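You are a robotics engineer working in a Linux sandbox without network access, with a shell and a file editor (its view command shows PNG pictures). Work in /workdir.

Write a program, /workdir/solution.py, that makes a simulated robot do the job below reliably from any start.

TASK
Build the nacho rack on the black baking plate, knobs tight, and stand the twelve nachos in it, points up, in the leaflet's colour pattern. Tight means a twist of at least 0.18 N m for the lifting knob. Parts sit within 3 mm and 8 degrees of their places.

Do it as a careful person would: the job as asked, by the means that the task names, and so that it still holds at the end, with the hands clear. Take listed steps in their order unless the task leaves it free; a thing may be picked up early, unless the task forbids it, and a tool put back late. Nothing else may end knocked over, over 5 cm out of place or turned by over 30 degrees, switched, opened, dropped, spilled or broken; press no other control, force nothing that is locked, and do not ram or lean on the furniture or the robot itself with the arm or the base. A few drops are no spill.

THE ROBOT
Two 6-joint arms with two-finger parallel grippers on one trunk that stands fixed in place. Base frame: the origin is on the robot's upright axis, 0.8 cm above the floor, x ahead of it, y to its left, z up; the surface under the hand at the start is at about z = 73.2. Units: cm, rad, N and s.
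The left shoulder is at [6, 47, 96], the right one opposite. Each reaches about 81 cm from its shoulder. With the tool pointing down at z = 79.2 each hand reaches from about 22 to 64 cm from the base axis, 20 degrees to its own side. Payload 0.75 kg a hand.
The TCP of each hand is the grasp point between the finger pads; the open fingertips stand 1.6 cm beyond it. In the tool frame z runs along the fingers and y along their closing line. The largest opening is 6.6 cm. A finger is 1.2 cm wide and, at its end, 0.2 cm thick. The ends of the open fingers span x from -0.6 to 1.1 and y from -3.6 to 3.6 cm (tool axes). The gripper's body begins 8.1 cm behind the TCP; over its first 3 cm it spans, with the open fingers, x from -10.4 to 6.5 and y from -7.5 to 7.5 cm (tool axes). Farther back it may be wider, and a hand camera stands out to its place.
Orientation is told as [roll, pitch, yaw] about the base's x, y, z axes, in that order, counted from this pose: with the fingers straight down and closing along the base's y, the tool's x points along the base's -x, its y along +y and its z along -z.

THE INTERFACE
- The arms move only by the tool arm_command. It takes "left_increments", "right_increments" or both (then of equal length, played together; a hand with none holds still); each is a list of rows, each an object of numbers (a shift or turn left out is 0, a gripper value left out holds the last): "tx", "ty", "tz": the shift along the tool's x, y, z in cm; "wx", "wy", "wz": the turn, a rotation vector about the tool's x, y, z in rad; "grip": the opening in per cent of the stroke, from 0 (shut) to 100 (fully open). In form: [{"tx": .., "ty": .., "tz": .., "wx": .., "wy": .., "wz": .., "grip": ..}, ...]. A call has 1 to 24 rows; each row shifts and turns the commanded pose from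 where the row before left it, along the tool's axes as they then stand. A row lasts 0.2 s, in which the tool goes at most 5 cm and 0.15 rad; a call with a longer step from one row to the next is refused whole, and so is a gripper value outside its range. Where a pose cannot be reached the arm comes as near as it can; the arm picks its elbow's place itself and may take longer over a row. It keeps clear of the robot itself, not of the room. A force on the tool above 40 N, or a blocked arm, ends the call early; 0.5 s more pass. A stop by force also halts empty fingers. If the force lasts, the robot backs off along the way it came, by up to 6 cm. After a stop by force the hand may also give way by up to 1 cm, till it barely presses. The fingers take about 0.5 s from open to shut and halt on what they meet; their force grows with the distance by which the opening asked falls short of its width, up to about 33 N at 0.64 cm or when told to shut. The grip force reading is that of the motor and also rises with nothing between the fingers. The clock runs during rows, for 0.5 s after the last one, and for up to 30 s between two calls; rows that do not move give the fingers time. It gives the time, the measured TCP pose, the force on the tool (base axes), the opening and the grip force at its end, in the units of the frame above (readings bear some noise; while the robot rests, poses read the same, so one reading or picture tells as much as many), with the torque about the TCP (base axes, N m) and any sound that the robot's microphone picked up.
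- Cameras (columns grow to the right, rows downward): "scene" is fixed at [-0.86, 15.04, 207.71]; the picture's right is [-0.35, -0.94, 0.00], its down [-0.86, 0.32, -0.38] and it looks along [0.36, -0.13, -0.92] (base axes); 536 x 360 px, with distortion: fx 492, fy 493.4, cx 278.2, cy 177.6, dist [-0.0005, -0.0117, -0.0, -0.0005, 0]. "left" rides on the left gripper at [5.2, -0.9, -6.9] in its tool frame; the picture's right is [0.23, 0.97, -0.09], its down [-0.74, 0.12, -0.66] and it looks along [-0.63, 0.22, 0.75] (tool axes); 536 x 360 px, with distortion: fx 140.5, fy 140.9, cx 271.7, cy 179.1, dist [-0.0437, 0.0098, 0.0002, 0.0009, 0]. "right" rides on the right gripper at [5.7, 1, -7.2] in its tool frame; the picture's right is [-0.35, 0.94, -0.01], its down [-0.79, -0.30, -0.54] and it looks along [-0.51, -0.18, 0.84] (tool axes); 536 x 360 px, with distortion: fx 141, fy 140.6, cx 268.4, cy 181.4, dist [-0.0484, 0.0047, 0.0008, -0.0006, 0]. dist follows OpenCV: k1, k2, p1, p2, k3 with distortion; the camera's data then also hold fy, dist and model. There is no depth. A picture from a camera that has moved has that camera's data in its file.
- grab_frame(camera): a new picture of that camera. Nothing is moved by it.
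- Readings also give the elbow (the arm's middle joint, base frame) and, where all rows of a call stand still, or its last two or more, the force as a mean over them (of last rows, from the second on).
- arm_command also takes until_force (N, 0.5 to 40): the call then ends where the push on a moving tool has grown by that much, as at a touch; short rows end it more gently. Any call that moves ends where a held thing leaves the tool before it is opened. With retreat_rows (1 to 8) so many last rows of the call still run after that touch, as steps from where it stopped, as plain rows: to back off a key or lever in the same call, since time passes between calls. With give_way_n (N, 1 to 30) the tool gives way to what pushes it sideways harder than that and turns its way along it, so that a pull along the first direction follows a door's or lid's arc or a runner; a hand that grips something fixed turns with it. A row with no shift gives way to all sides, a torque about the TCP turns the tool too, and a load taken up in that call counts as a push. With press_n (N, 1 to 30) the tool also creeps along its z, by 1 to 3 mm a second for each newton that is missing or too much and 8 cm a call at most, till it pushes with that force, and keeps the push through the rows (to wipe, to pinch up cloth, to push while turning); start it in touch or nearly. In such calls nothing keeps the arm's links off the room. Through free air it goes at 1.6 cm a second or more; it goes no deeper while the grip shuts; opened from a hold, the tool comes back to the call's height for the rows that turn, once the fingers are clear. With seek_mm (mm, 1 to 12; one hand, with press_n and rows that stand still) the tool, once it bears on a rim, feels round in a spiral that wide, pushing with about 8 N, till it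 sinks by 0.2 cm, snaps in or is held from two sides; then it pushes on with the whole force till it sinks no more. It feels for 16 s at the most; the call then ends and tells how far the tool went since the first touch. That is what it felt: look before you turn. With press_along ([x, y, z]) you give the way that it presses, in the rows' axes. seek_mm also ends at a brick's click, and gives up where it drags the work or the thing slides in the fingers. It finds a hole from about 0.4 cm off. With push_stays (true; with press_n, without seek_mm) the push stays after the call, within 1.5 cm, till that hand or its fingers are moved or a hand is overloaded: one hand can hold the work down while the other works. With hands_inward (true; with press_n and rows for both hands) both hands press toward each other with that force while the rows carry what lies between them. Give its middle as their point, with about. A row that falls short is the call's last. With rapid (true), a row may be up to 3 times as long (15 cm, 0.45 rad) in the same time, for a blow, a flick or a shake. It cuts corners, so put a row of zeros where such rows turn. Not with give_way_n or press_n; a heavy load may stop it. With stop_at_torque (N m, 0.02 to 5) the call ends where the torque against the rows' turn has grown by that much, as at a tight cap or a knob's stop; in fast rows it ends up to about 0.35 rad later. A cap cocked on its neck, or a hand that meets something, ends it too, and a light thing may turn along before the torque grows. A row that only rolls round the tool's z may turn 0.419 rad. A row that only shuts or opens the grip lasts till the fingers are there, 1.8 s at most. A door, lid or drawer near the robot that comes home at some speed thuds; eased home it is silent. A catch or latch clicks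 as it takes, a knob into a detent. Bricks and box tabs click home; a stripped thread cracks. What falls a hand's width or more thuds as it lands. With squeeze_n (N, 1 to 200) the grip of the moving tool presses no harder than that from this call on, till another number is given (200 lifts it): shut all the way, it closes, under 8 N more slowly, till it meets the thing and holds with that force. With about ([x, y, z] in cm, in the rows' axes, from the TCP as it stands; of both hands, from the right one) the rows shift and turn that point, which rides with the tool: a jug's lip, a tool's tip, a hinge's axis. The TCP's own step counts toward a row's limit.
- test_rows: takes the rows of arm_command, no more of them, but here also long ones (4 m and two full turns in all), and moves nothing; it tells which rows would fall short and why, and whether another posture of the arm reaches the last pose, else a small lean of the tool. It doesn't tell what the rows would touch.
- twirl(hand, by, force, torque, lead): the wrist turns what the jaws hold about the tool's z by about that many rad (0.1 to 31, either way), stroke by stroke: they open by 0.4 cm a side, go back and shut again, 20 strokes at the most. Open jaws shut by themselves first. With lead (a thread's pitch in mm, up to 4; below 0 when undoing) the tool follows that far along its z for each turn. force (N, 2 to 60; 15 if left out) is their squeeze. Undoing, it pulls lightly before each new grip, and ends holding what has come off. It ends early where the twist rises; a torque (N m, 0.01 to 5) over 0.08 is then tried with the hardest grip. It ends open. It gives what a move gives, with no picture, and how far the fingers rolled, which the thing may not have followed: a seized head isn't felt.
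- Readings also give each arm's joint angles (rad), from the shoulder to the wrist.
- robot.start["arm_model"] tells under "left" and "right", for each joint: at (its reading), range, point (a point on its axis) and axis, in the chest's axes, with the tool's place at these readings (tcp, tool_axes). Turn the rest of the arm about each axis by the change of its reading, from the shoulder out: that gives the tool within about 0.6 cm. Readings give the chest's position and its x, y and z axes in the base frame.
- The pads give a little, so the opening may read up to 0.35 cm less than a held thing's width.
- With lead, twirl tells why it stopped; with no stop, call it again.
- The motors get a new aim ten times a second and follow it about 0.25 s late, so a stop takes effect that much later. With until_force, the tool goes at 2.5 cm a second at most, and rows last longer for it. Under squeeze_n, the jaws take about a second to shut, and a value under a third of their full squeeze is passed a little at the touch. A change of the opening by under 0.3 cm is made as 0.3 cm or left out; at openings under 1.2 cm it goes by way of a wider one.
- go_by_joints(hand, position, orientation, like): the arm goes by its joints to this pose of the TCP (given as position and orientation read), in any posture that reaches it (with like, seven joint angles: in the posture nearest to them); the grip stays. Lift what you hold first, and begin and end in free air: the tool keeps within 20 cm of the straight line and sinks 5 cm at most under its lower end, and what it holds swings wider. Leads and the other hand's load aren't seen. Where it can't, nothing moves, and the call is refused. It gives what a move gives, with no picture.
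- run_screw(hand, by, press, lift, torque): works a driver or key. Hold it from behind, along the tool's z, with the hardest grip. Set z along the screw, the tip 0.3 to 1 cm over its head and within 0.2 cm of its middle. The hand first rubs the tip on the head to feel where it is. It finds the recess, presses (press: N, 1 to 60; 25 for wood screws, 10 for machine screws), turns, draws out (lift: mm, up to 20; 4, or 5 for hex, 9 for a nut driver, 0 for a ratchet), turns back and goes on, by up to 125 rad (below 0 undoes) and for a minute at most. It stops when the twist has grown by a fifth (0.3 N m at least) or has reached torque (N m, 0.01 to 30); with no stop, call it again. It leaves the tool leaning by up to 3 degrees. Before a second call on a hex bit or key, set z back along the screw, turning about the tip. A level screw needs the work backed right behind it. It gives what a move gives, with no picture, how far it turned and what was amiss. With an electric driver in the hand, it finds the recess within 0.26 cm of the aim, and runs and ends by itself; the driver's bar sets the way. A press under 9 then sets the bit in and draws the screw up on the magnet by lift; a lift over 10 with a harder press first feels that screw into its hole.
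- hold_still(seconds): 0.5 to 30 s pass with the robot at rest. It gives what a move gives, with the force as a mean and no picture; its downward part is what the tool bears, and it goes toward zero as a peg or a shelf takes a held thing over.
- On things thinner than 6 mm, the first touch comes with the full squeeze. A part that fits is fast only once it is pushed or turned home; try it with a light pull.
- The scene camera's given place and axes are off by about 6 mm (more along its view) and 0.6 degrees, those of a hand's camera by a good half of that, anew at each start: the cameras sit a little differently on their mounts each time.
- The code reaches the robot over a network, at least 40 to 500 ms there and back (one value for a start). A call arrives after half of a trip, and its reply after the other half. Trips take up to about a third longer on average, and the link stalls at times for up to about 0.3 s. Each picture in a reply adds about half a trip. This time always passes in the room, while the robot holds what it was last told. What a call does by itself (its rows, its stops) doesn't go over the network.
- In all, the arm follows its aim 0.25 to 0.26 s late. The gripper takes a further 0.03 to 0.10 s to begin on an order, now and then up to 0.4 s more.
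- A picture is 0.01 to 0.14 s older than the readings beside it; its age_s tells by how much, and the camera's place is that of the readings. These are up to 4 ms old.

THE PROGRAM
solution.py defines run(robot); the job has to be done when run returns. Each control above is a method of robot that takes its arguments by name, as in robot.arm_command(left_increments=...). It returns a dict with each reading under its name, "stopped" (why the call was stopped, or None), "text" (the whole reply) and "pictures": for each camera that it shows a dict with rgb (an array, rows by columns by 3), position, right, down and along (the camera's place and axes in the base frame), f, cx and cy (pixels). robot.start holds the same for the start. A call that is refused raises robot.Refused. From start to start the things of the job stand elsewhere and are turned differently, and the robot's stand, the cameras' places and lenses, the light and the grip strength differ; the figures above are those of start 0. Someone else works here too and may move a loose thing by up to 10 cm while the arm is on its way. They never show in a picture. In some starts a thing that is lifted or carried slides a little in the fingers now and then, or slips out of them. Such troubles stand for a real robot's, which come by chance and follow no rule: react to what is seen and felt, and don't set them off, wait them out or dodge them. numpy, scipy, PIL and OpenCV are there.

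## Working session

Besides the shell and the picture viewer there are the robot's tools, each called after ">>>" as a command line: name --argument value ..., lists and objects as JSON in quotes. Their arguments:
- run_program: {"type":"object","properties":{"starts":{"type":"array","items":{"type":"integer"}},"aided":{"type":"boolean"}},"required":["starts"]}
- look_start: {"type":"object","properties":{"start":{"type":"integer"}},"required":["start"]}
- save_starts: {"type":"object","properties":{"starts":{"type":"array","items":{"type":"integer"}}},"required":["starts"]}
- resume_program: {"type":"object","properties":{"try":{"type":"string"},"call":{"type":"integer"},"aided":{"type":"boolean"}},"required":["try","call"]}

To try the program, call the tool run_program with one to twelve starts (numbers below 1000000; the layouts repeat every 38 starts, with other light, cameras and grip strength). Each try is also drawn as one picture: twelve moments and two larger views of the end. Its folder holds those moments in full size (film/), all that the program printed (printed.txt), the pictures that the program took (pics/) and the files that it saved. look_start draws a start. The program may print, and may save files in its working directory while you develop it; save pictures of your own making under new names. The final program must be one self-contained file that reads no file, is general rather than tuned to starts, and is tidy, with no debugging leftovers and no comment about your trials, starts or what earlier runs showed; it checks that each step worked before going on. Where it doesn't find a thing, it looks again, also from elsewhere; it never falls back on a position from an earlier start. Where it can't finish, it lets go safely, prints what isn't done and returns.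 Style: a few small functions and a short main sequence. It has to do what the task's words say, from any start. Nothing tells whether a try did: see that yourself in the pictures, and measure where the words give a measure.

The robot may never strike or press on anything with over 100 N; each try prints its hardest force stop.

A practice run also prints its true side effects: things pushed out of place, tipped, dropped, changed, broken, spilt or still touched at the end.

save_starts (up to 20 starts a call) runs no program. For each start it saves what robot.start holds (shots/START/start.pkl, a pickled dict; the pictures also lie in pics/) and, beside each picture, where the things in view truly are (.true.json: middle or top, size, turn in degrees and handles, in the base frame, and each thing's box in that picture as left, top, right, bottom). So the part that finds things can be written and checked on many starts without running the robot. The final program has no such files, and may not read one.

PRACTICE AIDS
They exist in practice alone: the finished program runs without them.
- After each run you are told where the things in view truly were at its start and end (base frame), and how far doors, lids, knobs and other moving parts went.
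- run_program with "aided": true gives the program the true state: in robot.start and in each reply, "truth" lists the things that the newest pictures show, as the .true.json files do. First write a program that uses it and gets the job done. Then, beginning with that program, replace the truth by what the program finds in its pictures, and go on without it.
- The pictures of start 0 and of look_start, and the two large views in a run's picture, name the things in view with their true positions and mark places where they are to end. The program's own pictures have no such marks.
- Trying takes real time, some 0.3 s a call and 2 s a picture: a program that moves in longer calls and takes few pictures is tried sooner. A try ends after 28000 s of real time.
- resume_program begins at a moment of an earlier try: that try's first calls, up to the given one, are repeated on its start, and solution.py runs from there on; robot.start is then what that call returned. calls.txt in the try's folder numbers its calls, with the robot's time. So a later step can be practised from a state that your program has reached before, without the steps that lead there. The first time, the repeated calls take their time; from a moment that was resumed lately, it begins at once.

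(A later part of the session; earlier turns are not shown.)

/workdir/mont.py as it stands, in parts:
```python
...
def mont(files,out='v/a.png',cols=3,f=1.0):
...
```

View /workdir/v/e1.png

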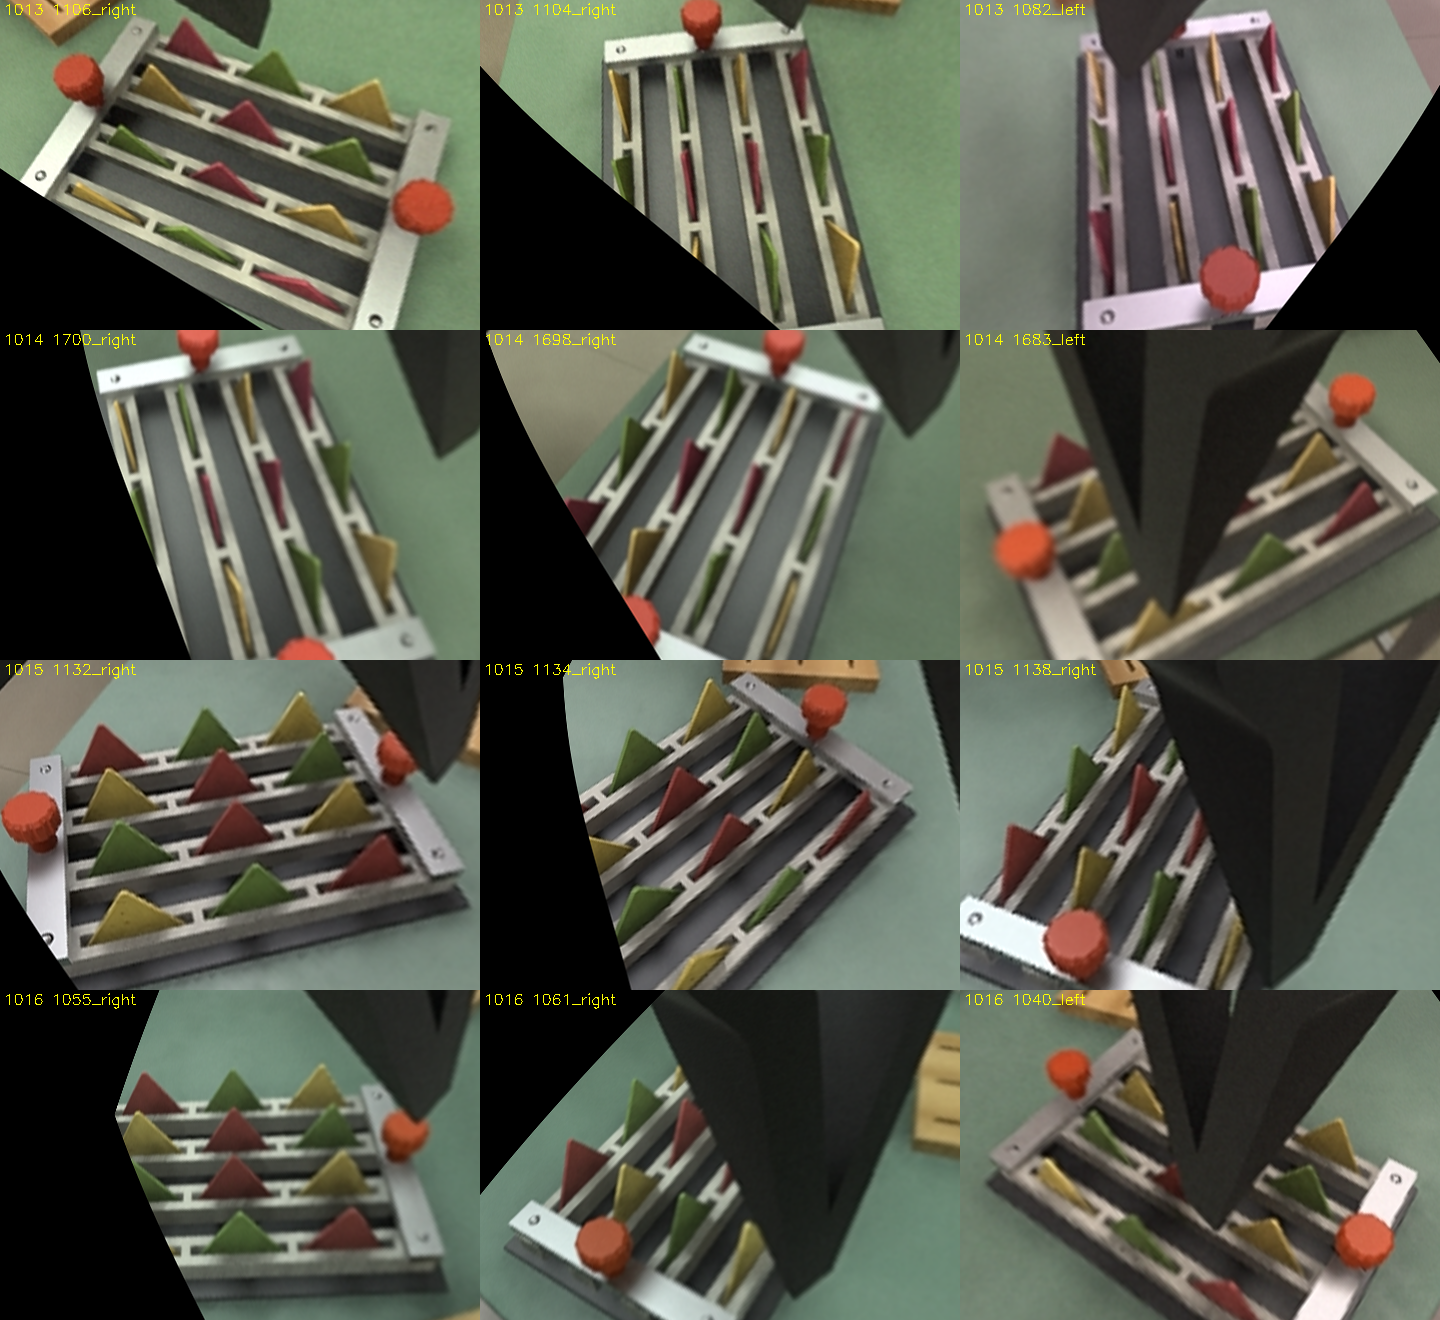

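View /workdir/v/e2.png

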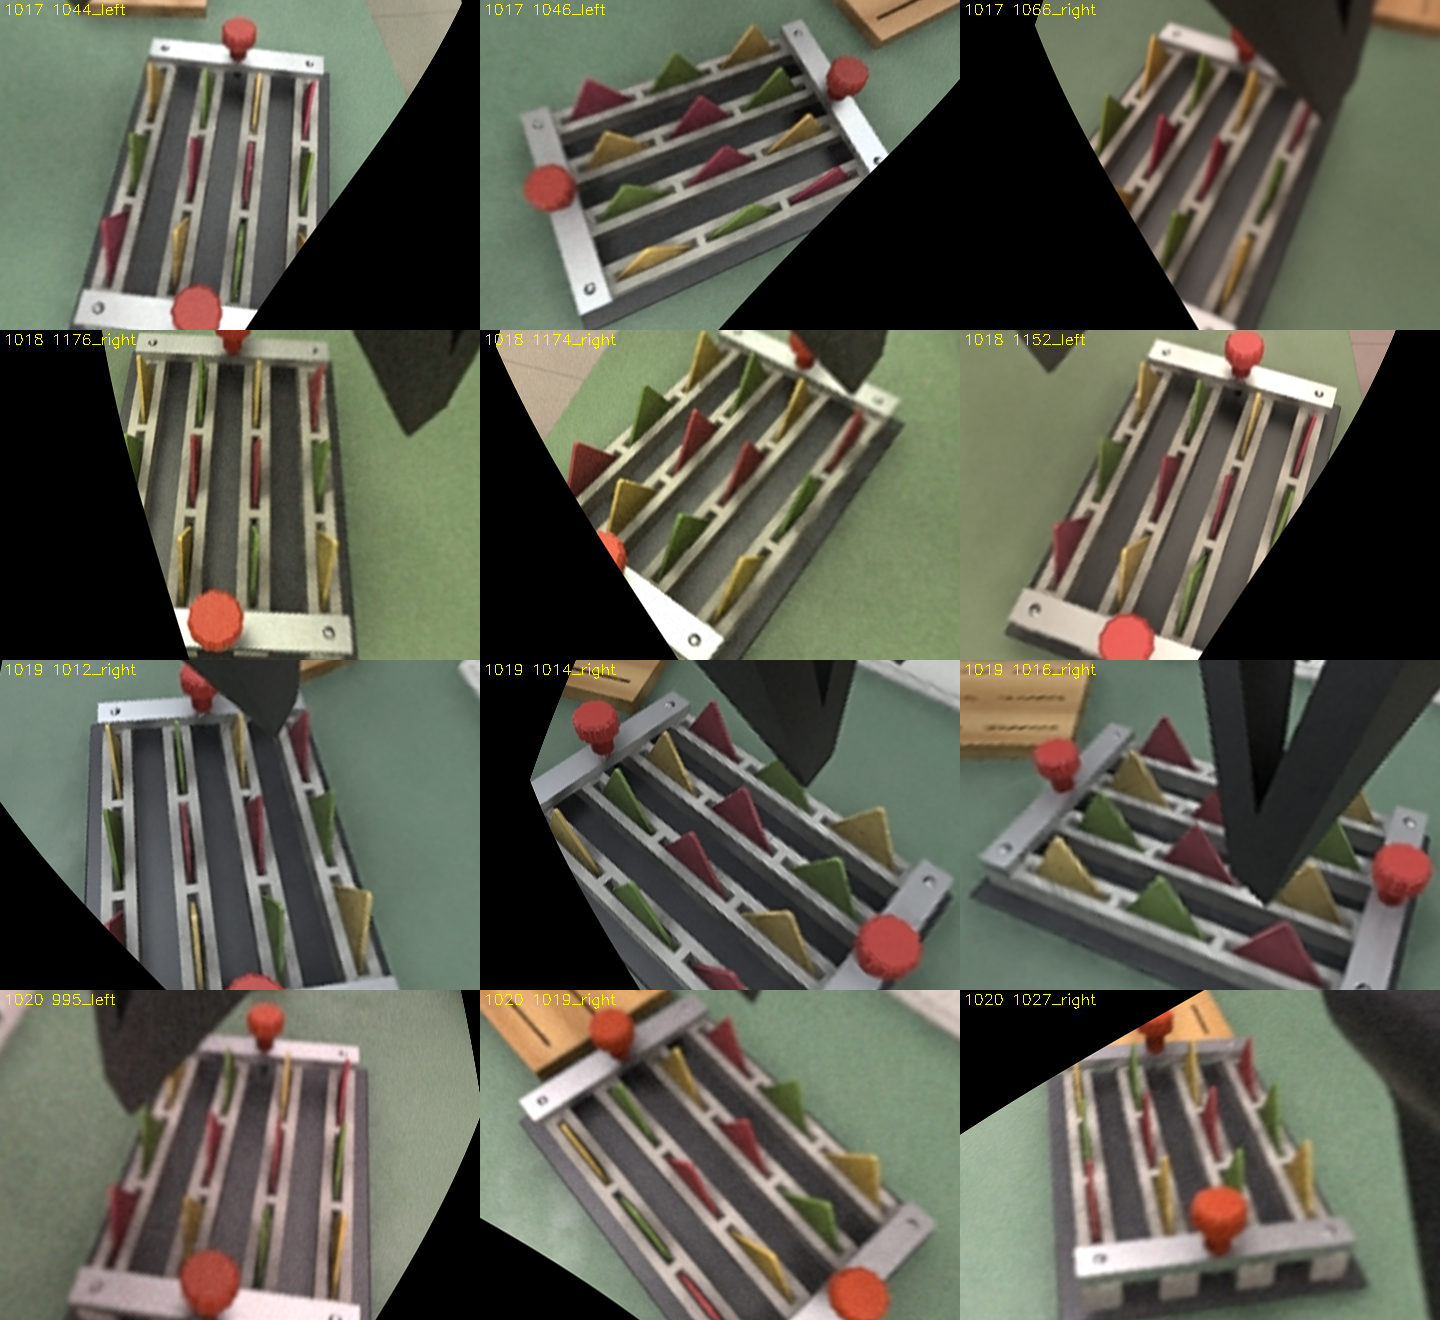

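View /workdir/v/e3.png

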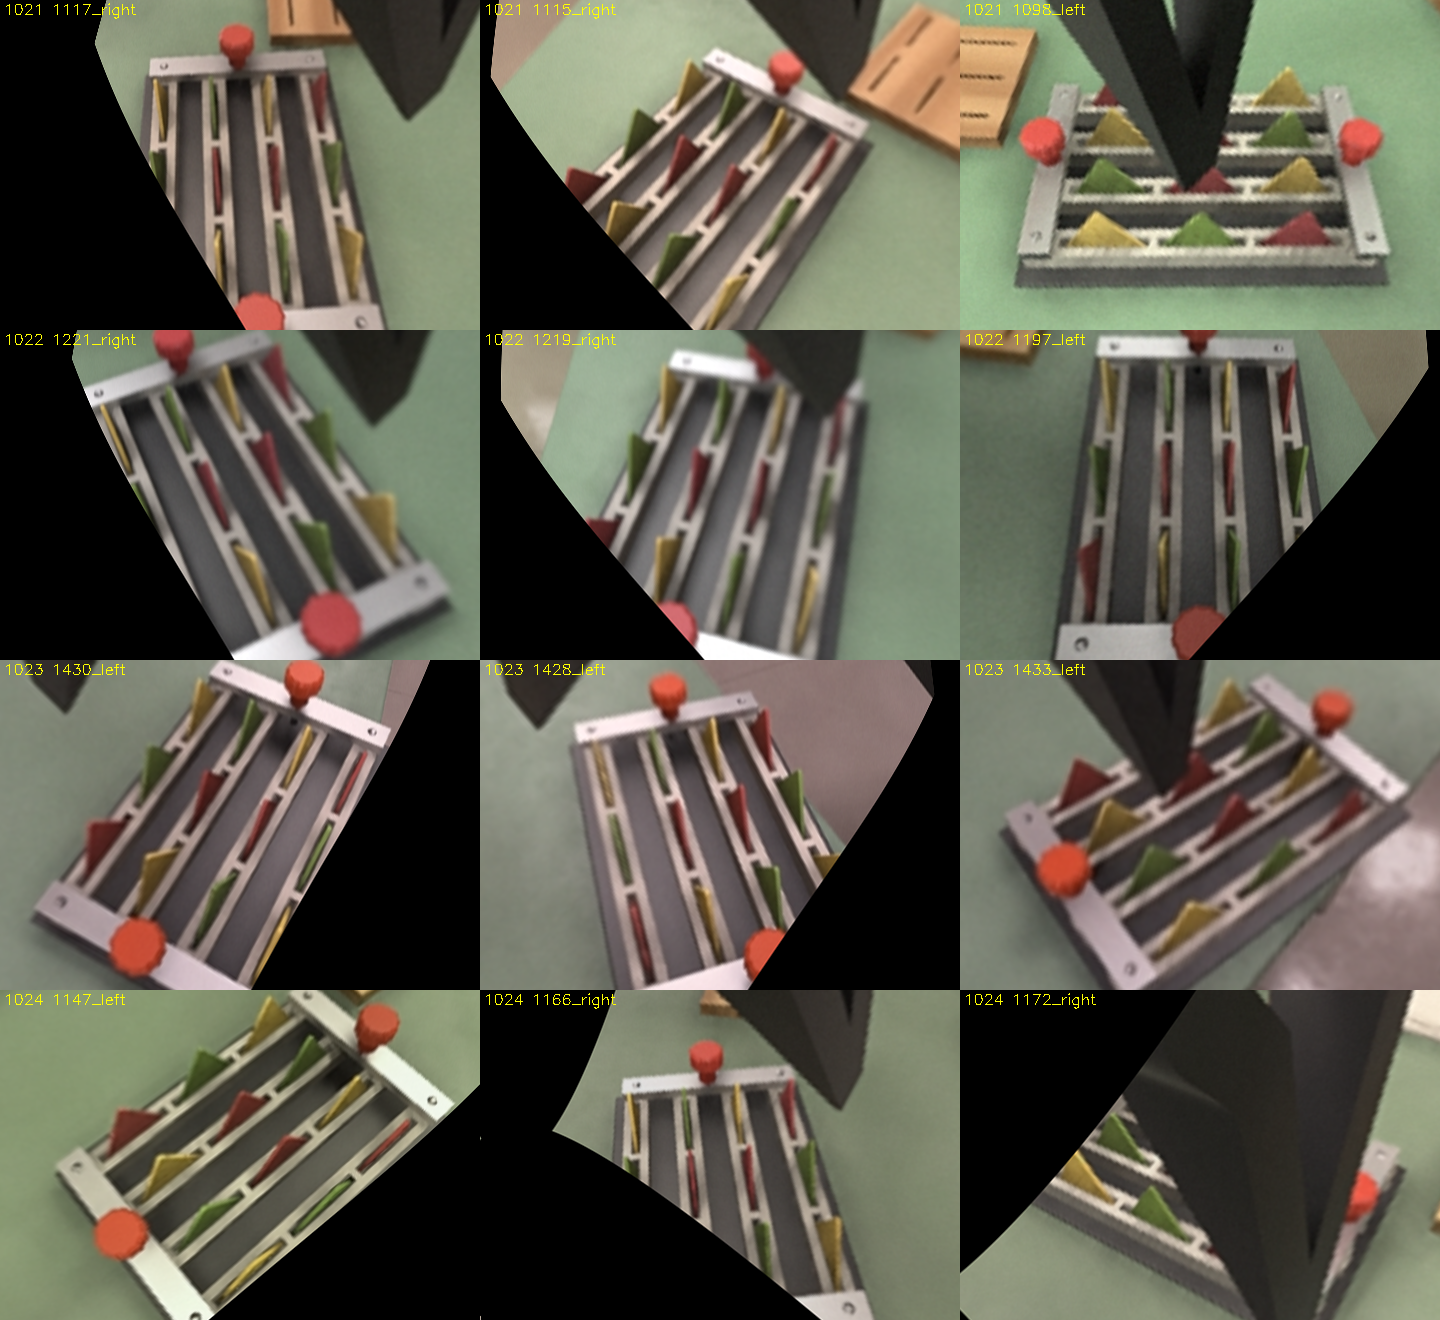

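View /workdir/runs/046_start1014/film.png

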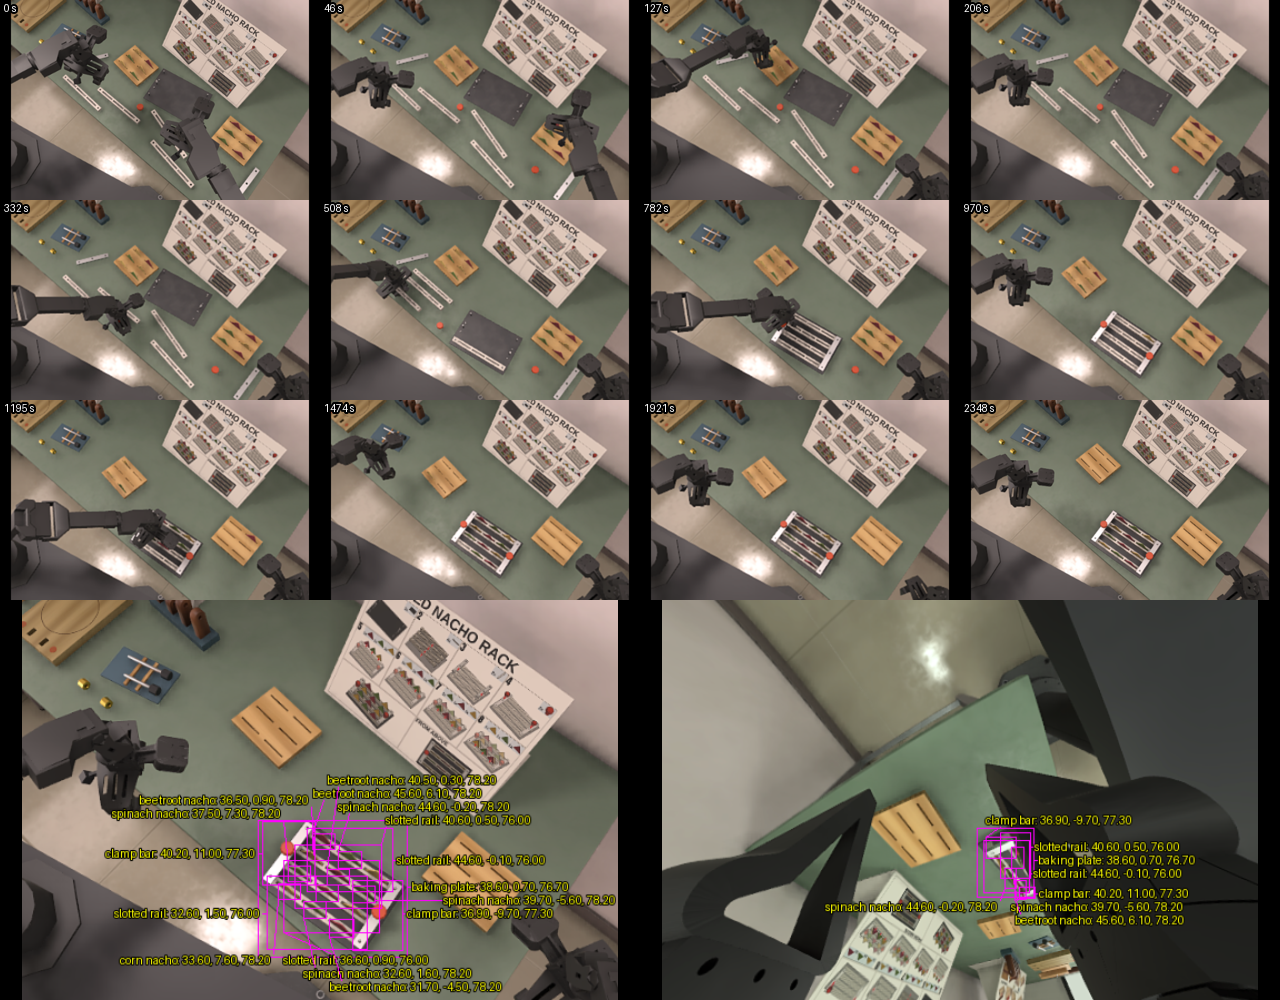

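```bash
cd /workdir && cat runs/046_start1014/printed.txt | head -60; for s in $(seq 1013 1024); do echo "== $s: $(tail -1 runs/046_start$s/calls.txt | cut -c1-80)"; cat runs/046_start$s/printed.txt | cut -c1-160; done; cat exp/chk* | head -60
```

```text
A knob is tight at 0.41 N m.
A knob is tight at 0.41 N m.
Trouble: no yellow nacho can be brought to its place
Trouble: no yellow nacho can be brought to its place
Trouble: the yellow nacho is not in the left hand (with a yellow nacho)
Trouble: no yellow nacho can be brought to its place
Trouble: the yellow nacho is not where it was
The rack is built and loaded.
== 1013: 1053 1326.1 s arm_command
A knob is tight at 0.37 N m.
A knob is tight at 0.34 N m.
The rack is built and loaded.
== 1014: 1639 2347.6 s arm_command
A knob is tight at 0.41 N m.
A knob is tight at 0.41 N m.
Trouble: no yellow nacho can be brought to its place
Trouble: no yellow nacho can be brought to its place
Trouble: the yellow nacho is not in the left hand (with a yellow nacho)
Trouble: no yellow nacho can be brought to its place
Trouble: the yellow nacho is not where it was
The rack is built and loaded.
== 1015: 1081 1398.6 s arm_command
Trouble: no bar can be brought to its place
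A knob is tight at 0.37 N m.
A knob is tight at 0.40 N m.
The rack is built and loaded.
== 1016: 1003 1336.4 s arm_command
A knob is tight at 0.33 N m.
A knob is tight at 0.40 N m.
The rack is built and loaded.
== 1017: 1013 1712.4 s arm_command
A knob is tight at 0.34 N m.
A knob is tight at 0.36 N m.
The rack is built and loaded.
== 1018: 1121 1470.6 s arm_command
Trouble: the rail is not where it was
A knob is tight at 0.36 N m.
A knob is tight at 0.34 N m.
The rack is built and loaded.
== 1019: 963 1206.4 s arm_command
A knob is tight at 0.38 N m.
A knob is tight at 0.38 N m.
The rack is built and loaded.
== 1020: 965 1387.0 s arm_command
A knob is tight at 0.35 N m.
A knob is tight at 0.46 N m.
The rack is built and loaded.
== 1021: 1062 1796.7 s arm_command
A knob is tight at 0.34 N m.
A knob is tight at 0.34 N m.
The rack is built and loaded.
== 1022: 1164 1808.4 s arm_command
Trouble: stopped in row 16 (right hand): the held thing left the tool; the commanded pose is now the measured one
Trouble: stopped in row 7 (right hand): the held thing left the tool; the commanded pose is now the measured one (with a rail)
Trouble: stopped in row 7 (right hand): the held thing left the tool; the commanded pose is now the measured one (with a rail)
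A knob is tight at 0.33 N m.
A knob is tight at 0.34 N m.
The rack is built and loaded.
== 1023: 1394 1711.4 s arm_command
A knob is tight at 0.26 N m.
Trouble: the knob is not in the right hand
A knob is tight at 0.23 N m.
The rack is built and loaded.
== 1024: 1114 1535.0 s arm_command
Trouble: the rail is not where it was
A knob is tight at 0.35 N m.
A knob is tight at 0.34 N m.
The rack is built and loaded.
# chk.py NNN : end state of aided runs from the truth of the last 46 calls; plus troubles
import sys,pickle,glob,numpy as np,re
PAT='RGYYRGGRYYGR'; COL={'beetroot nacho':'R','spinach nacho':'G','corn nacho':'Y'}
for d in sorted(glob.glob(f'/workdir/runs/{sys.argv[1]}*'),key=lambda d:int(d.split('start')[1])):
    try: L=pickle.load(open(d+'/log.pkl','rb'))['log']
    except Exception as e: print(d,e); continue
    T=[]
    for n,k,r in L[:-47:-1]:
        for t in r.get('truth') or []:
            if not any(u['name']==t['name'] and np.linalg.norm(np.subtract(u['centre'],t['centre']))<1.5 for u in T): T.append(t)
    s=d.split('/')[-1]+' '+' '.join(open(d+'/printed.txt').read().strip().split('\n')[-2:])[:90]
    P=[t for t in T if t['name']=='baking plate']
    N=[t for t in T if t['name'] in COL and P and np.linalg.norm(np.subtract(t['centre'],P[0]['centre']))<12]
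    if len(N)>2:
        p=P[0]; k=p['size'][0]/23; a=np.radians(p['yaw']); a=a if np.sin(a)<0 else a+np.pi
        X=np.array([np.subtract(t['centre'],p['centre'])[:2] for t in N])@np.array([[np.cos(a),-np.sin(a)],[np.sin(a),np.cos(a)]])
        c=np.round(X[:,0]/5.9/k).astype(int); r=np.round((5.7-X[:,1]/k)/3.8).astype(int); G=np.c_[c*5.9,5.7-3.8*r]*k; E=X-G; t=G[:,::-1]*[-1,1]; E-=t*(t*E).sum()/(t*t).sum()
        ok=sum(0<=i<4 and PAT[3*i+j+1]==COL[n['name']] for i,j,n in zip(r,c,N)); z=np.array([n['foot_top_z'][0] for n in N])-p['foot_top_z'][0]-1.4*k
        s+=' | nachos %d/%d off %.2f %.2f z %.1f..%.1f tilt %s'%(ok,len(N),*abs(E).max(0),z.min(),z.max(),sorted({n['tilt'] for n in N}))
    print(s)
    tr=[re.sub(r' t\d+ TROUBLE','',l.strip())[:60] for l in open(d+'/trace.txt') if 'TROUBLE' in l or 'Traceback' in l]
    nf=sum('FOUND' in l for l in open(d+'/trace.txt'))
    print('     finds',nf,'; '.join(tr[:6]),'...%d'%len(tr) if len(tr)>6 else '')
```

```bash
cd /workdir && wc -l solution.py && grep -n "^def \|^class " solution.py | wc -l && grep -n "can be brought\|not in the .* hand\|not where it was" solution.py; ls src
```

```text
2200 solution.py
146
1625:            raise Trouble(f"the {thing.shape.name} is not where it was")
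1638:        raise Trouble(f"the {thing.shape.name} is not in the {arm.name} hand")
2144:    raise Trouble(f"no {shape.name} can be brought to its place")
a_geometry.py
b_shapes.py
c_vision.py
d_world.py
e_arm.py
f_scene.py
g_find.py
h_survey.py
i_plan.py
j_skills.py
k_slide.py
m_task.py
```

```bash
cd /workdir; ls runs/046_start1014/film; ls runs/046_start1014/pics | grep -c png; ls runs/046_start1014/pics | grep scene.png | tr '\n' ' '; sed -n 1,5p runs/046_start1014/calls.txt; cat mont.py | head -30; cat exp/endviews.py
```

```text
00_0s.png
01_46s.png
02_127s.png
03_206s.png
04_332s.png
05_508s.png
06_782s.png
07_970s.png
08_1195s.png
09_1474s.png
10_1921s.png
11_2348s.png
479
000_scene.png 1 0.8 s arm_command
2 1.5 s arm_command
3 4.5 s arm_command
4 7.5 s arm_command
5 8.3 s arm_command
import cv2, numpy as np, sys
def mont(files,out='v/a.png',cols=3,f=1.0):
    ims=[]
    for p in files:
        im=cv2.imread(p) if isinstance(p,str) else p
        im=cv2.resize(im,None,fx=f,fy=f,interpolation=cv2.INTER_CUBIC if f>=1 else cv2.INTER_AREA)
        if isinstance(p,str): cv2.putText(im,p.split('/')[-1][:-4],(3,14),0,0.5,(0,255,255),1)
        ims.append(im)
    while len(ims)%cols: ims.append(np.zeros_like(ims[0]))
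    cv2.imwrite(out,np.vstack([np.hstack(ims[i:i+cols]) for i in range(0,len(ims),cols)]))
if __name__=='__main__':
    mont(sys.argv[4:],sys.argv[1],int(sys.argv[2]),float(sys.argv[3]))
import sys, json, glob, cv2, numpy as np
sys.path.insert(0,'.')
from mont import mont
def views(run, c, n=2):
    fs=sorted(glob.glob(run+'/pics/*.json'),key=lambda f:int(f.split('/')[-1].split('_')[0]))
    fs=[f for f in fs if 'scene' not in f and 'true' not in f][-16:]
    out=[]
    for f in fs:
        d=json.load(open(f)); p=np.array(d['position']); v=np.array(c)-p
        R=np.array([d['right'],d['down'],d['along']]); q=R@v
        if q[2]<=0: continue
        u=d['f']*q[0]/q[2]+d['cx']; w=d['f']*q[1]/q[2]+d['cy']
        if not(40<u<500 and 30<w<330): continue
        out.append((np.linalg.norm(v),f,d,v,R))
    out.sort(key=lambda t:t[0])
    ims=[]
    for dist,f,d,v,R in out:
        z=v/dist; x=np.cross(z,[0,0,1.]); x/=np.linalg.norm(x); y=np.cross(z,x)
        W,H=480,330; F=dist*W/30
        g=np.stack(np.meshgrid((np.arange(W)-W/2)/F,(np.arange(H)-H/2)/F),-1)
        rays=(g[...,:1]*x+g[...,1:]*y+z)@R.T
        K=np.array([[d['f'],0,d['cx']],[0,d.get('fy',d['f']),d['cy']],[0,0,1]])
        uv=cv2.projectPoints(rays.reshape(-1,3),np.zeros(3),np.zeros(3),K,np.array(d['dist']))[0].reshape(H,W,2).astype(np.float32)
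        im=cv2.remap(cv2.imread(f[:-5]+'.png'),uv[...,0],uv[...,1],cv2.INTER_CUBIC)
        s=cv2.Laplacian(cv2.cvtColor(im,6),cv2.CV_32F,ksize=5).std()
        cv2.putText(im,run[-4:]+' '+f.split('/')[-1][:-5],(3,14),0,0.5,(0,255,255),1)
        ims.append((-s,len(ims),im))
    return [i[2] for i in sorted(ims)[:n]]
if __name__=='__main__':
    ims=[]
    for a in sys.argv[2:]:
        k,*c=a.split(',')
        ims+=views(f'runs/{sys.argv[1]}_start{k}',[float(t) for t in c],3)
    mont(ims,'v/a.png',3)
```

```bash
cd /workdir && sed -n 1985,2200p solution.py
```

```text
        check_present(arm, plate)


def fetch_plate(world):
    """Brings the plate to where the hands reach its studs and all its slots, and one slot both."""
    plate = world.plate
    slots = np.array([place.seat for _, place in nacho_places(world)])
    studs = np.array([scaled(shift(x, 0, STUD_TOP), plate.size) for x in (-END, END)])

    def unreach(pose):
        gaps = wrist_gaps(world, pose @ slots, 30 * DEG)
        too_far, too_near = (gaps.min(0) - 56).clip(0).sum(), (28 - (pose @ slots)[:, 0, 3]).clip(0).sum()
        barred = (np.r_[gaps.max(0).min(), wrist_gaps(world, pose @ studs, 0).min(0)] - 57).clip(0).sum()
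        return 0.25 * (gaps - 58).clip(0, 1.5).sum() + 2 * (too_far + too_near) + 3 * barred

    for _ in range(5):
        goal = berths(world, plate, unreach, [thing for thing in world.all(RAIL, BAR, KNOB) if thing.parent is world.table])[0]
        if unreach(plate.pose) < unreach(goal) + (5 if plate.parts else 2.5):
            return
        clear_lane(world, plate, goal)
        draw_plate(world, plate, goal)


def slide(world, thing, goal):
    """Presses the corners of both fingertips on a flat thing and slides it over the table."""
    here, there, top = relief(world), relief(world, [thing, *thing.parts]), 2 * thing.shape.middle[2] * thing.size
    hand, tips = hand_points(4.6), grid([0.8], (-2.3, 2.3), [2])
    handles = [((pitch / 30) ** 2 + np.hypot(x, y) / 2, downward(x, y, top + 0.2, yaw, pitch) @ shift(-0.8, 0, -1.53))
               for x, y, yaw, pitch in grid((-3, 0, 3), (-2, 0, 2), range(0, 360, 30), (15, 30))]
    handles = sorted(((cost, handle) for cost, handle in handles if clearance(here, apply(thing.pose @ handle, hand)) > 0
                      and thing.distance(apply(thing.pose @ handle, tips)).max() < 0), key=cost_of)
    (cost, handle), arm = min(((best_handle(arm, thing, goal, handles, there, 4.6), arm) for arm in world.arms),
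                              key=lambda choice: choice[0][0])
    if cost == np.inf:
        raise Trouble(f"a {thing.shape.name} is out of reach")
    make_way(world, arm)
    arm.grip(4.6)
    reach_for(arm, thing, handle)
    press = dict(press_n=5, press_along=(-arm.tool.pose[2, :3]).tolist())
    lead = shift(*(goal - thing.pose)[:2, 3] * 1.3 / max(1, norm((goal - thing.pose)[:2, 3])))
    way = arm.route([pose @ handle for pose in between(thing.pose, lead @ goal, 2)], 0.9)
    world.drive({arm: [arm.command] * 4 + way}, **press)
    lay_on_table(thing, arm.tool.pose @ inv(handle), 1)
    arm.move(shift(z=9) @ arm.tool.pose, pace=1.5)
    check_present(arm, thing)


def fetch_strip(world, strip):
    """Slides a rail or bar to where it can be gripped, mostly lengthwise so that it does not roll."""
    def unreach(pose):
        along, across = abs(inv(strip.pose) @ pose)[:2, 3]
        return max(25 - pose[0, 3], 0) + max(wrist_gaps(world, [pose], 0).min() - 57, 0) + max(across - 0.6 * along, 0)

    slide(world, strip, berths(world, strip, unreach)[0])


def fetch_board(world, board):
    """Slides a board nearer if any of its nachos is out of reach."""
    slots = np.array([nacho.local for nacho in board.parts])

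    def unreach(pose):
        return ((wrist_gaps(world, pose @ slots, 25 * DEG).min(0) - 57.5).clip(0) ** 2).sum()

    if len(slots) and wrist_gaps(world, board.pose @ slots, 25 * DEG).min(0).max() > 58.7:
        goal = berths(world, board, unreach)[0]
        if unreach(goal) < unreach(board.pose) - 0.5:
            world.homes.setdefault(board, board.pose)
            slide(world, board, goal)


def strayed_boards(world):
    """The boards that are still away from where they stood, the last moved first."""
    return [board for board, home in list(world.homes.items())[::-1] if board.found
            and (norm((board.pose - home)[:2, 3]) > 3 or abs(np.sin(yaw_of(board.pose @ inv(home)))) > 0.33)]


# ---------------------------------------------------------------- the job

PATIENCE = 8  # So many rounds of looking and working may pass without any gain.
# The leaflet's pattern, from the far row to the near one and from left to right.
PATTERN = ((RED, GREEN, YELLOW), (YELLOW, RED, GREEN), (GREEN, RED, YELLOW), (YELLOW, GREEN, RED))


def nacho_places(world):
    return [(shape, Place(world.plate, shift(x, y, PLATE_TOP + RAIL_TOP - SLOT_DEPTH), SLOT_DEPTH))
            for y, row in zip(ROWS, PATTERN) for x, shape in zip(COLUMNS, row)]


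def steps(world):
    """The leaflet's steps, each as pairs of a shape and its place."""
    plate, rails, bars = world.plate, PLATE_TOP + RAIL_TOP, PLATE_TOP + RAIL_TOP + BAR_TOP
    pins = (LONG_PIN_TOP, SHORT_PIN_TOP, SHORT_PIN_TOP, LONG_PIN_TOP)
    yield [(RAIL, Place(plate, shift(0, y, PLATE_TOP), top - PLATE_TOP)) for y, top in zip(ROWS, pins)]
    yield [(BAR, Place(plate, shift(x, 0, rails) @ turn(z=90 * DEG), STUD_TOP - rails)) for x in (-END, END)]
    yield [(KNOB, Place(plate, shift(x, 0, bars), STUD_TOP - bars)) for x in (-END, END)]
    for first in range(0, 12, 3):
        yield nacho_places(world)[first:first + 3]


def open_steps(world):
    """What each of the unfinished steps still wants."""
    wants = ([(shape, place) for shape, place in step if not place.sitter(shape)] for step in steps(world))
    return [wanted for wanted in wants if wanted]


def spare_parts(world):
    settled = [place.sitter(shape) for step in steps(world) for shape, place in step]
    return [thing for thing in world.all(RAIL, BAR, KNOB, *NACHOS) if thing not in settled]


def easiest_way(world, things, wanted):
    """The best way to bring one of some things to a place that wants its shape; relays are the second choice."""
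    for relayed in (False, True):
        jobs = [(thing, [place for shape, place in wanted if shape is thing.shape and not place.sitter(*NACHOS)])
                for thing in things]
        best = min((way_to(world, thing, places, relayed) for thing, places in jobs if places), key=cost_of, default=NO_WAY)
        if best.cost < RELAY_COST + 2:
            break
    return best


def urgent_way(world, wants):
    """The way for what is in a hand or lies astray on the plate: to its place if that is ready, or else aside."""
    spare, on_plate = spare_parts(world), swept(world.plate, world.plate.pose, 0)
    urgent = [thing for thing in spare if thing.held] or [thing for thing in spare if on_plate[cells_of(thing.points)].mean() > 0.1]
    ways = itertools.chain((easiest_way(world, urgent, wanted) for wanted in wants), (way_aside(world, thing) for thing in urgent))
    return next((way for way in ways if way is not NO_WAY), NO_WAY)


def next_ways(world, wants):
    """The ways to go on, in order of preference. Loose nachos go before any board is slid."""
    yield urgent_way(world, wants)
    if not any(arm.load for arm in world.arms):
        shape, loose = wants[0][0][0], [thing for thing in spare_parts(world) if thing.parent.shape is not BOARD]
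        yield easiest_way(world, loose, wants[0])
        for board in world.all(BOARD) if shape in NACHOS else []:
            fetch_board(world, board)
        for strip in [thing for thing in loose if thing.shape is shape in (RAIL, BAR) and thing.upright][:1]:
            fetch_strip(world, strip)
        yield from (easiest_way(world, spare_parts(world), wanted) for wanted in wants)


def build(world):
    if not world.plate.found:
        raise Trouble("the plate is not to be seen")
    if not any(arm.load for arm in world.arms):
        fetch_plate(world)
    for _ in range(60):
        wants = open_steps(world)
        if not wants:
            return
        for arm in world.arms:
            if arm.load and arm.load.pinched:
                show(arm)
        shape = wants[0][0][0]
        way = next((way for way in next_ways(world, wants if shape in NACHOS else wants[:1]) if way is not NO_WAY), None)
        if not way:
            break
        carry(world, way)
    raise Trouble(f"no {shape.name} can be brought to its place")


def undone(world):
    """What is still to do, in words."""
    if not world.plate.found:
        return ["the plate is not to be seen"]
    gaps = [f"a {shape.name} is not in its place" for wanted in open_steps(world) for shape, _ in wanted]
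    gaps += ["a nacho leans in its slot" for _ in world.leaning]
    return gaps + ["a board is not back in its place" for _ in strayed_boards(world)]


def straighten(world):
    """Pinches the nachos that lean in their slots, which sets them upright."""
    for place in world.leaning:
        nacho = place.sitter(*NACHOS)
        for _, arm, grasp in holds_of(world, nacho)[:1]:
            make_way(world, arm)
            take(arm, nacho, grasp)
            let_go(arm, nacho, place)


def tidy(world):
    for board in strayed_boards(world):
        slide(world, board, world.homes[board])


def attempt(world, *actions):
    """Does some actions in turn, and tells whether they all worked."""
    try:
        for action in actions:
            action(world)
    except (Trouble, world.robot.Refused) as trouble:
        print("Trouble:", trouble, *(f"(with a {arm.load.shape.name})" for arm in world.arms if arm.load))
        world.mishaps += [arm.tool.pose for arm in world.arms if arm.tool.pose[2, 3] < world.level + 8]
        return False
    return True


def empty_hands(world):
    for arm in world.arms:
        if arm.load:
            lay_aside(world, arm.load)


def run(robot):
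    world, gaps = World(robot), [np.inf]
    while len(gaps) - np.argmin(gaps) <= PATIENCE:
        if attempt(world, back_off, clear_hands, survey):
            if not undone(world):
                print("The rack is built and loaded.")
                return
            attempt(world, build, straighten, tidy)
        gaps.append(len(undone(world)) if world.plate.found else np.inf)
    attempt(world, back_off, empty_hands, tidy)
    attempt(world, back_off, make_way)
    print("Not done:", "; ".join(undone(world)) or "the last check")
```

```bash
cd /workdir && awk '$2>1180 && $2<1200 || $2>1465 && $2<1480 || $2>1915 && $2<1925' runs/046_start1014/calls.txt | awk 'NR%5==1'; python - <<'E'
import glob,json,cv2,numpy as np
from mont import mont
fs=sorted(glob.glob('runs/046_start1014/pics/*.png'),key=lambda f:int(f.split('/')[-1].split('_')[0]))
print([f.split('/')[-1][:-4].replace('_left','L').replace('_right','R') for f in fs if int(f.split('/')[-1].split('_')[0])>960])
ims=[cv2.resize(cv2.imread(f'runs/046_start1014/film/{n}.png')[60:340,100:480],None,fx=1.8,fy=1.8,interpolation=cv2.INTER_CUBIC) for n in ('01_46s','09_1474s','10_1921s','11_2348s')]
mont(ims,'v/a.png',2)
E
```

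```text
903 1184.8 s arm_command
908 1187.7 s grab_frame
913 1191.7 s arm_command
918 1195.5 s arm_command
1111 1465.9 s arm_command
1116 1477.5 s arm_command
1370 1916.4 s grab_frame
1375 1924.1 s arm_command
['962L', '965L', '982L', '986L', '989L', '999L', '1002L', '1015L', '1019R', '1022R', '1032R', '1035R', '1046R', '1050L', '1053L', '1063L', '1066L', '1078L', '1086L', '1088L', '1090L', '1093L', '1095L', '1097L', '1099L', '1101L', '1103L', '1105L', '1108R', '1110R', '1112R', '1114R', '1116R', '1118R', '1120R', '1122R', '1124R', '1126R', '1130L', '1132L', '1134L', '1136L', '1139L', '1142L', '1144L', '1146L', '1148L', '1150L', '1153R', '1155R', '1157R', '1159R', '1161R', '1165L', '1167L', '1169L', '1171L', '1173L', '1177L', '1179L', '1181L', '1183L', '1185L', '1187L', '1190R', '1192R', '1194R', '1196R', '1198R', '1200R', '1204L', '1206L', '1208L', '1210L', '1212L', '1215R', '1218R', '1220R', '1222R', '1224R', '1232L', '1234L', '1236L', '1238L', '1240L', '1242L', '1244L', '1246L', '1248L', '1250L', '1253R', '1255R', '1257R', '1259R', '1261R', '1263R', '1265R', '1267R', '1269R', '1271R', '1276L', '1278L', '1280L', '1282L', '1284L', '1287L', '1289L', '1291L', '1293L', '1295L', '1299L', '1301L', '1303L', '1305L', '1307L', '1311L', '1314L', '1328L', '1330L', '1332L', '1334L', '1336L', '1338L', '1340L', '1342L', '1344L', '1346L', '1349R', '1351R', '1353R', '1355R', '1357R', '1359R', '1361R', '1363R', '1365R', '1367R', '1371L', '1373L', '1375L', '1377L', '1379L', '1383L', '1385L', '1387L', '1389L', '1391L', '1394R', '1396R', '1398R', '1400R', '1402R', '1406L', '1408L', '1410L', '1412L', '1414L', '1417L', '1419L', '1421L', '1423L', '1425L', '1427L', '1430R', '1432R', '1434R', '1436R', '1438R', '1441R', '1445L', '1447L', '1449L', '1451L', '1453L', '1456R', '1458R', '1460R', '1462R',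 '1464R', '1472L', '1474L', '1476L', '1478L', '1480L', '1482L', '1484L', '1486L', '1488L', '1490L', '1493R', '1496R', '1498R', '1500R', '1502R', '1504R', '1506R', '1508R', '1510R', '1512R', '1516L', '1518L', '1520L', '1522L', '1524L', '1527L', '1529L', '1531L', '1533L', '1535L', '1538R', '1540R', '1542R', '1544R', '1546R', '1550L', '1553L', '1555L', '1557L', '1559L', '1563L', '1566L', '1574L', '1576L', '1578L', '1580L', '1582L', '1584L', '1586L', '1588L', '1590L', '1592L', '1595R', '1597R', '1599R', '1601R', '1603R', '1605R', '1607R', '1609R', '1611R', '1613R', '1617L', '1620L', '1631L', '1634L', '1640L', '1646L', '1649L', '1652L', '1661L', '1669L', '1671L', '1673L', '1675L', '1677L', '1679L', '1681L', '1683L', '1685L', '1687L', '1690R', '1692R', '1694R', '1696R', '1698R', '1700R', '1702R', '1704R', '1706R', '1708R']
```

View /workdir/v/a.png

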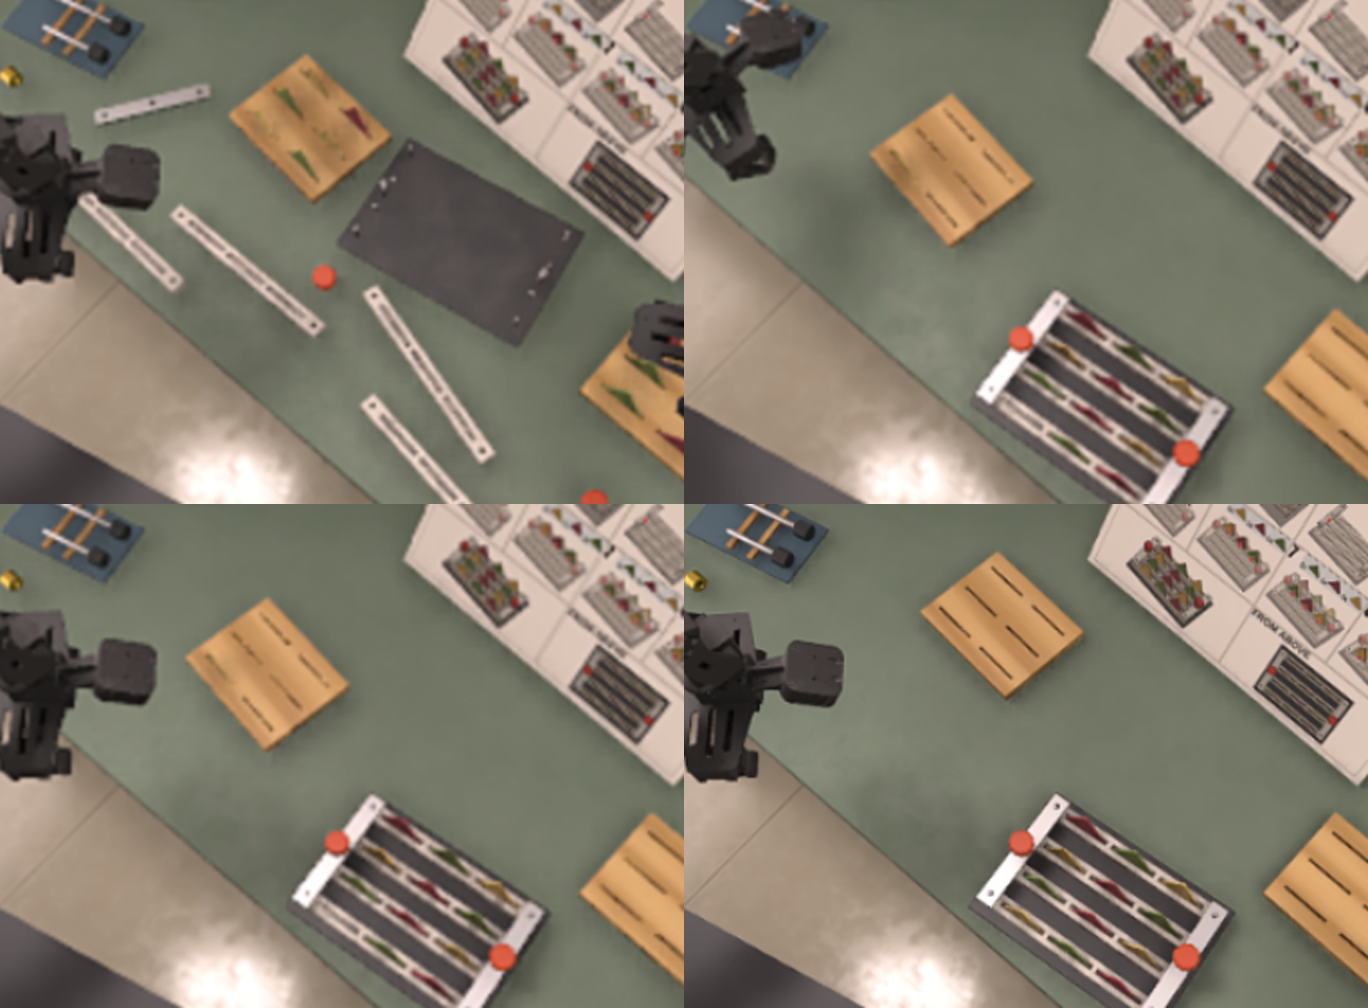

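```bash
cd /workdir && python mont.py v/a.png 3 1.0 $(for k in 1088 1132 1299 1311 1314 1563 1566 1617 1620; do echo runs/046_start1014/pics/${k}_left.png; done)
```

```text
(no output)
```

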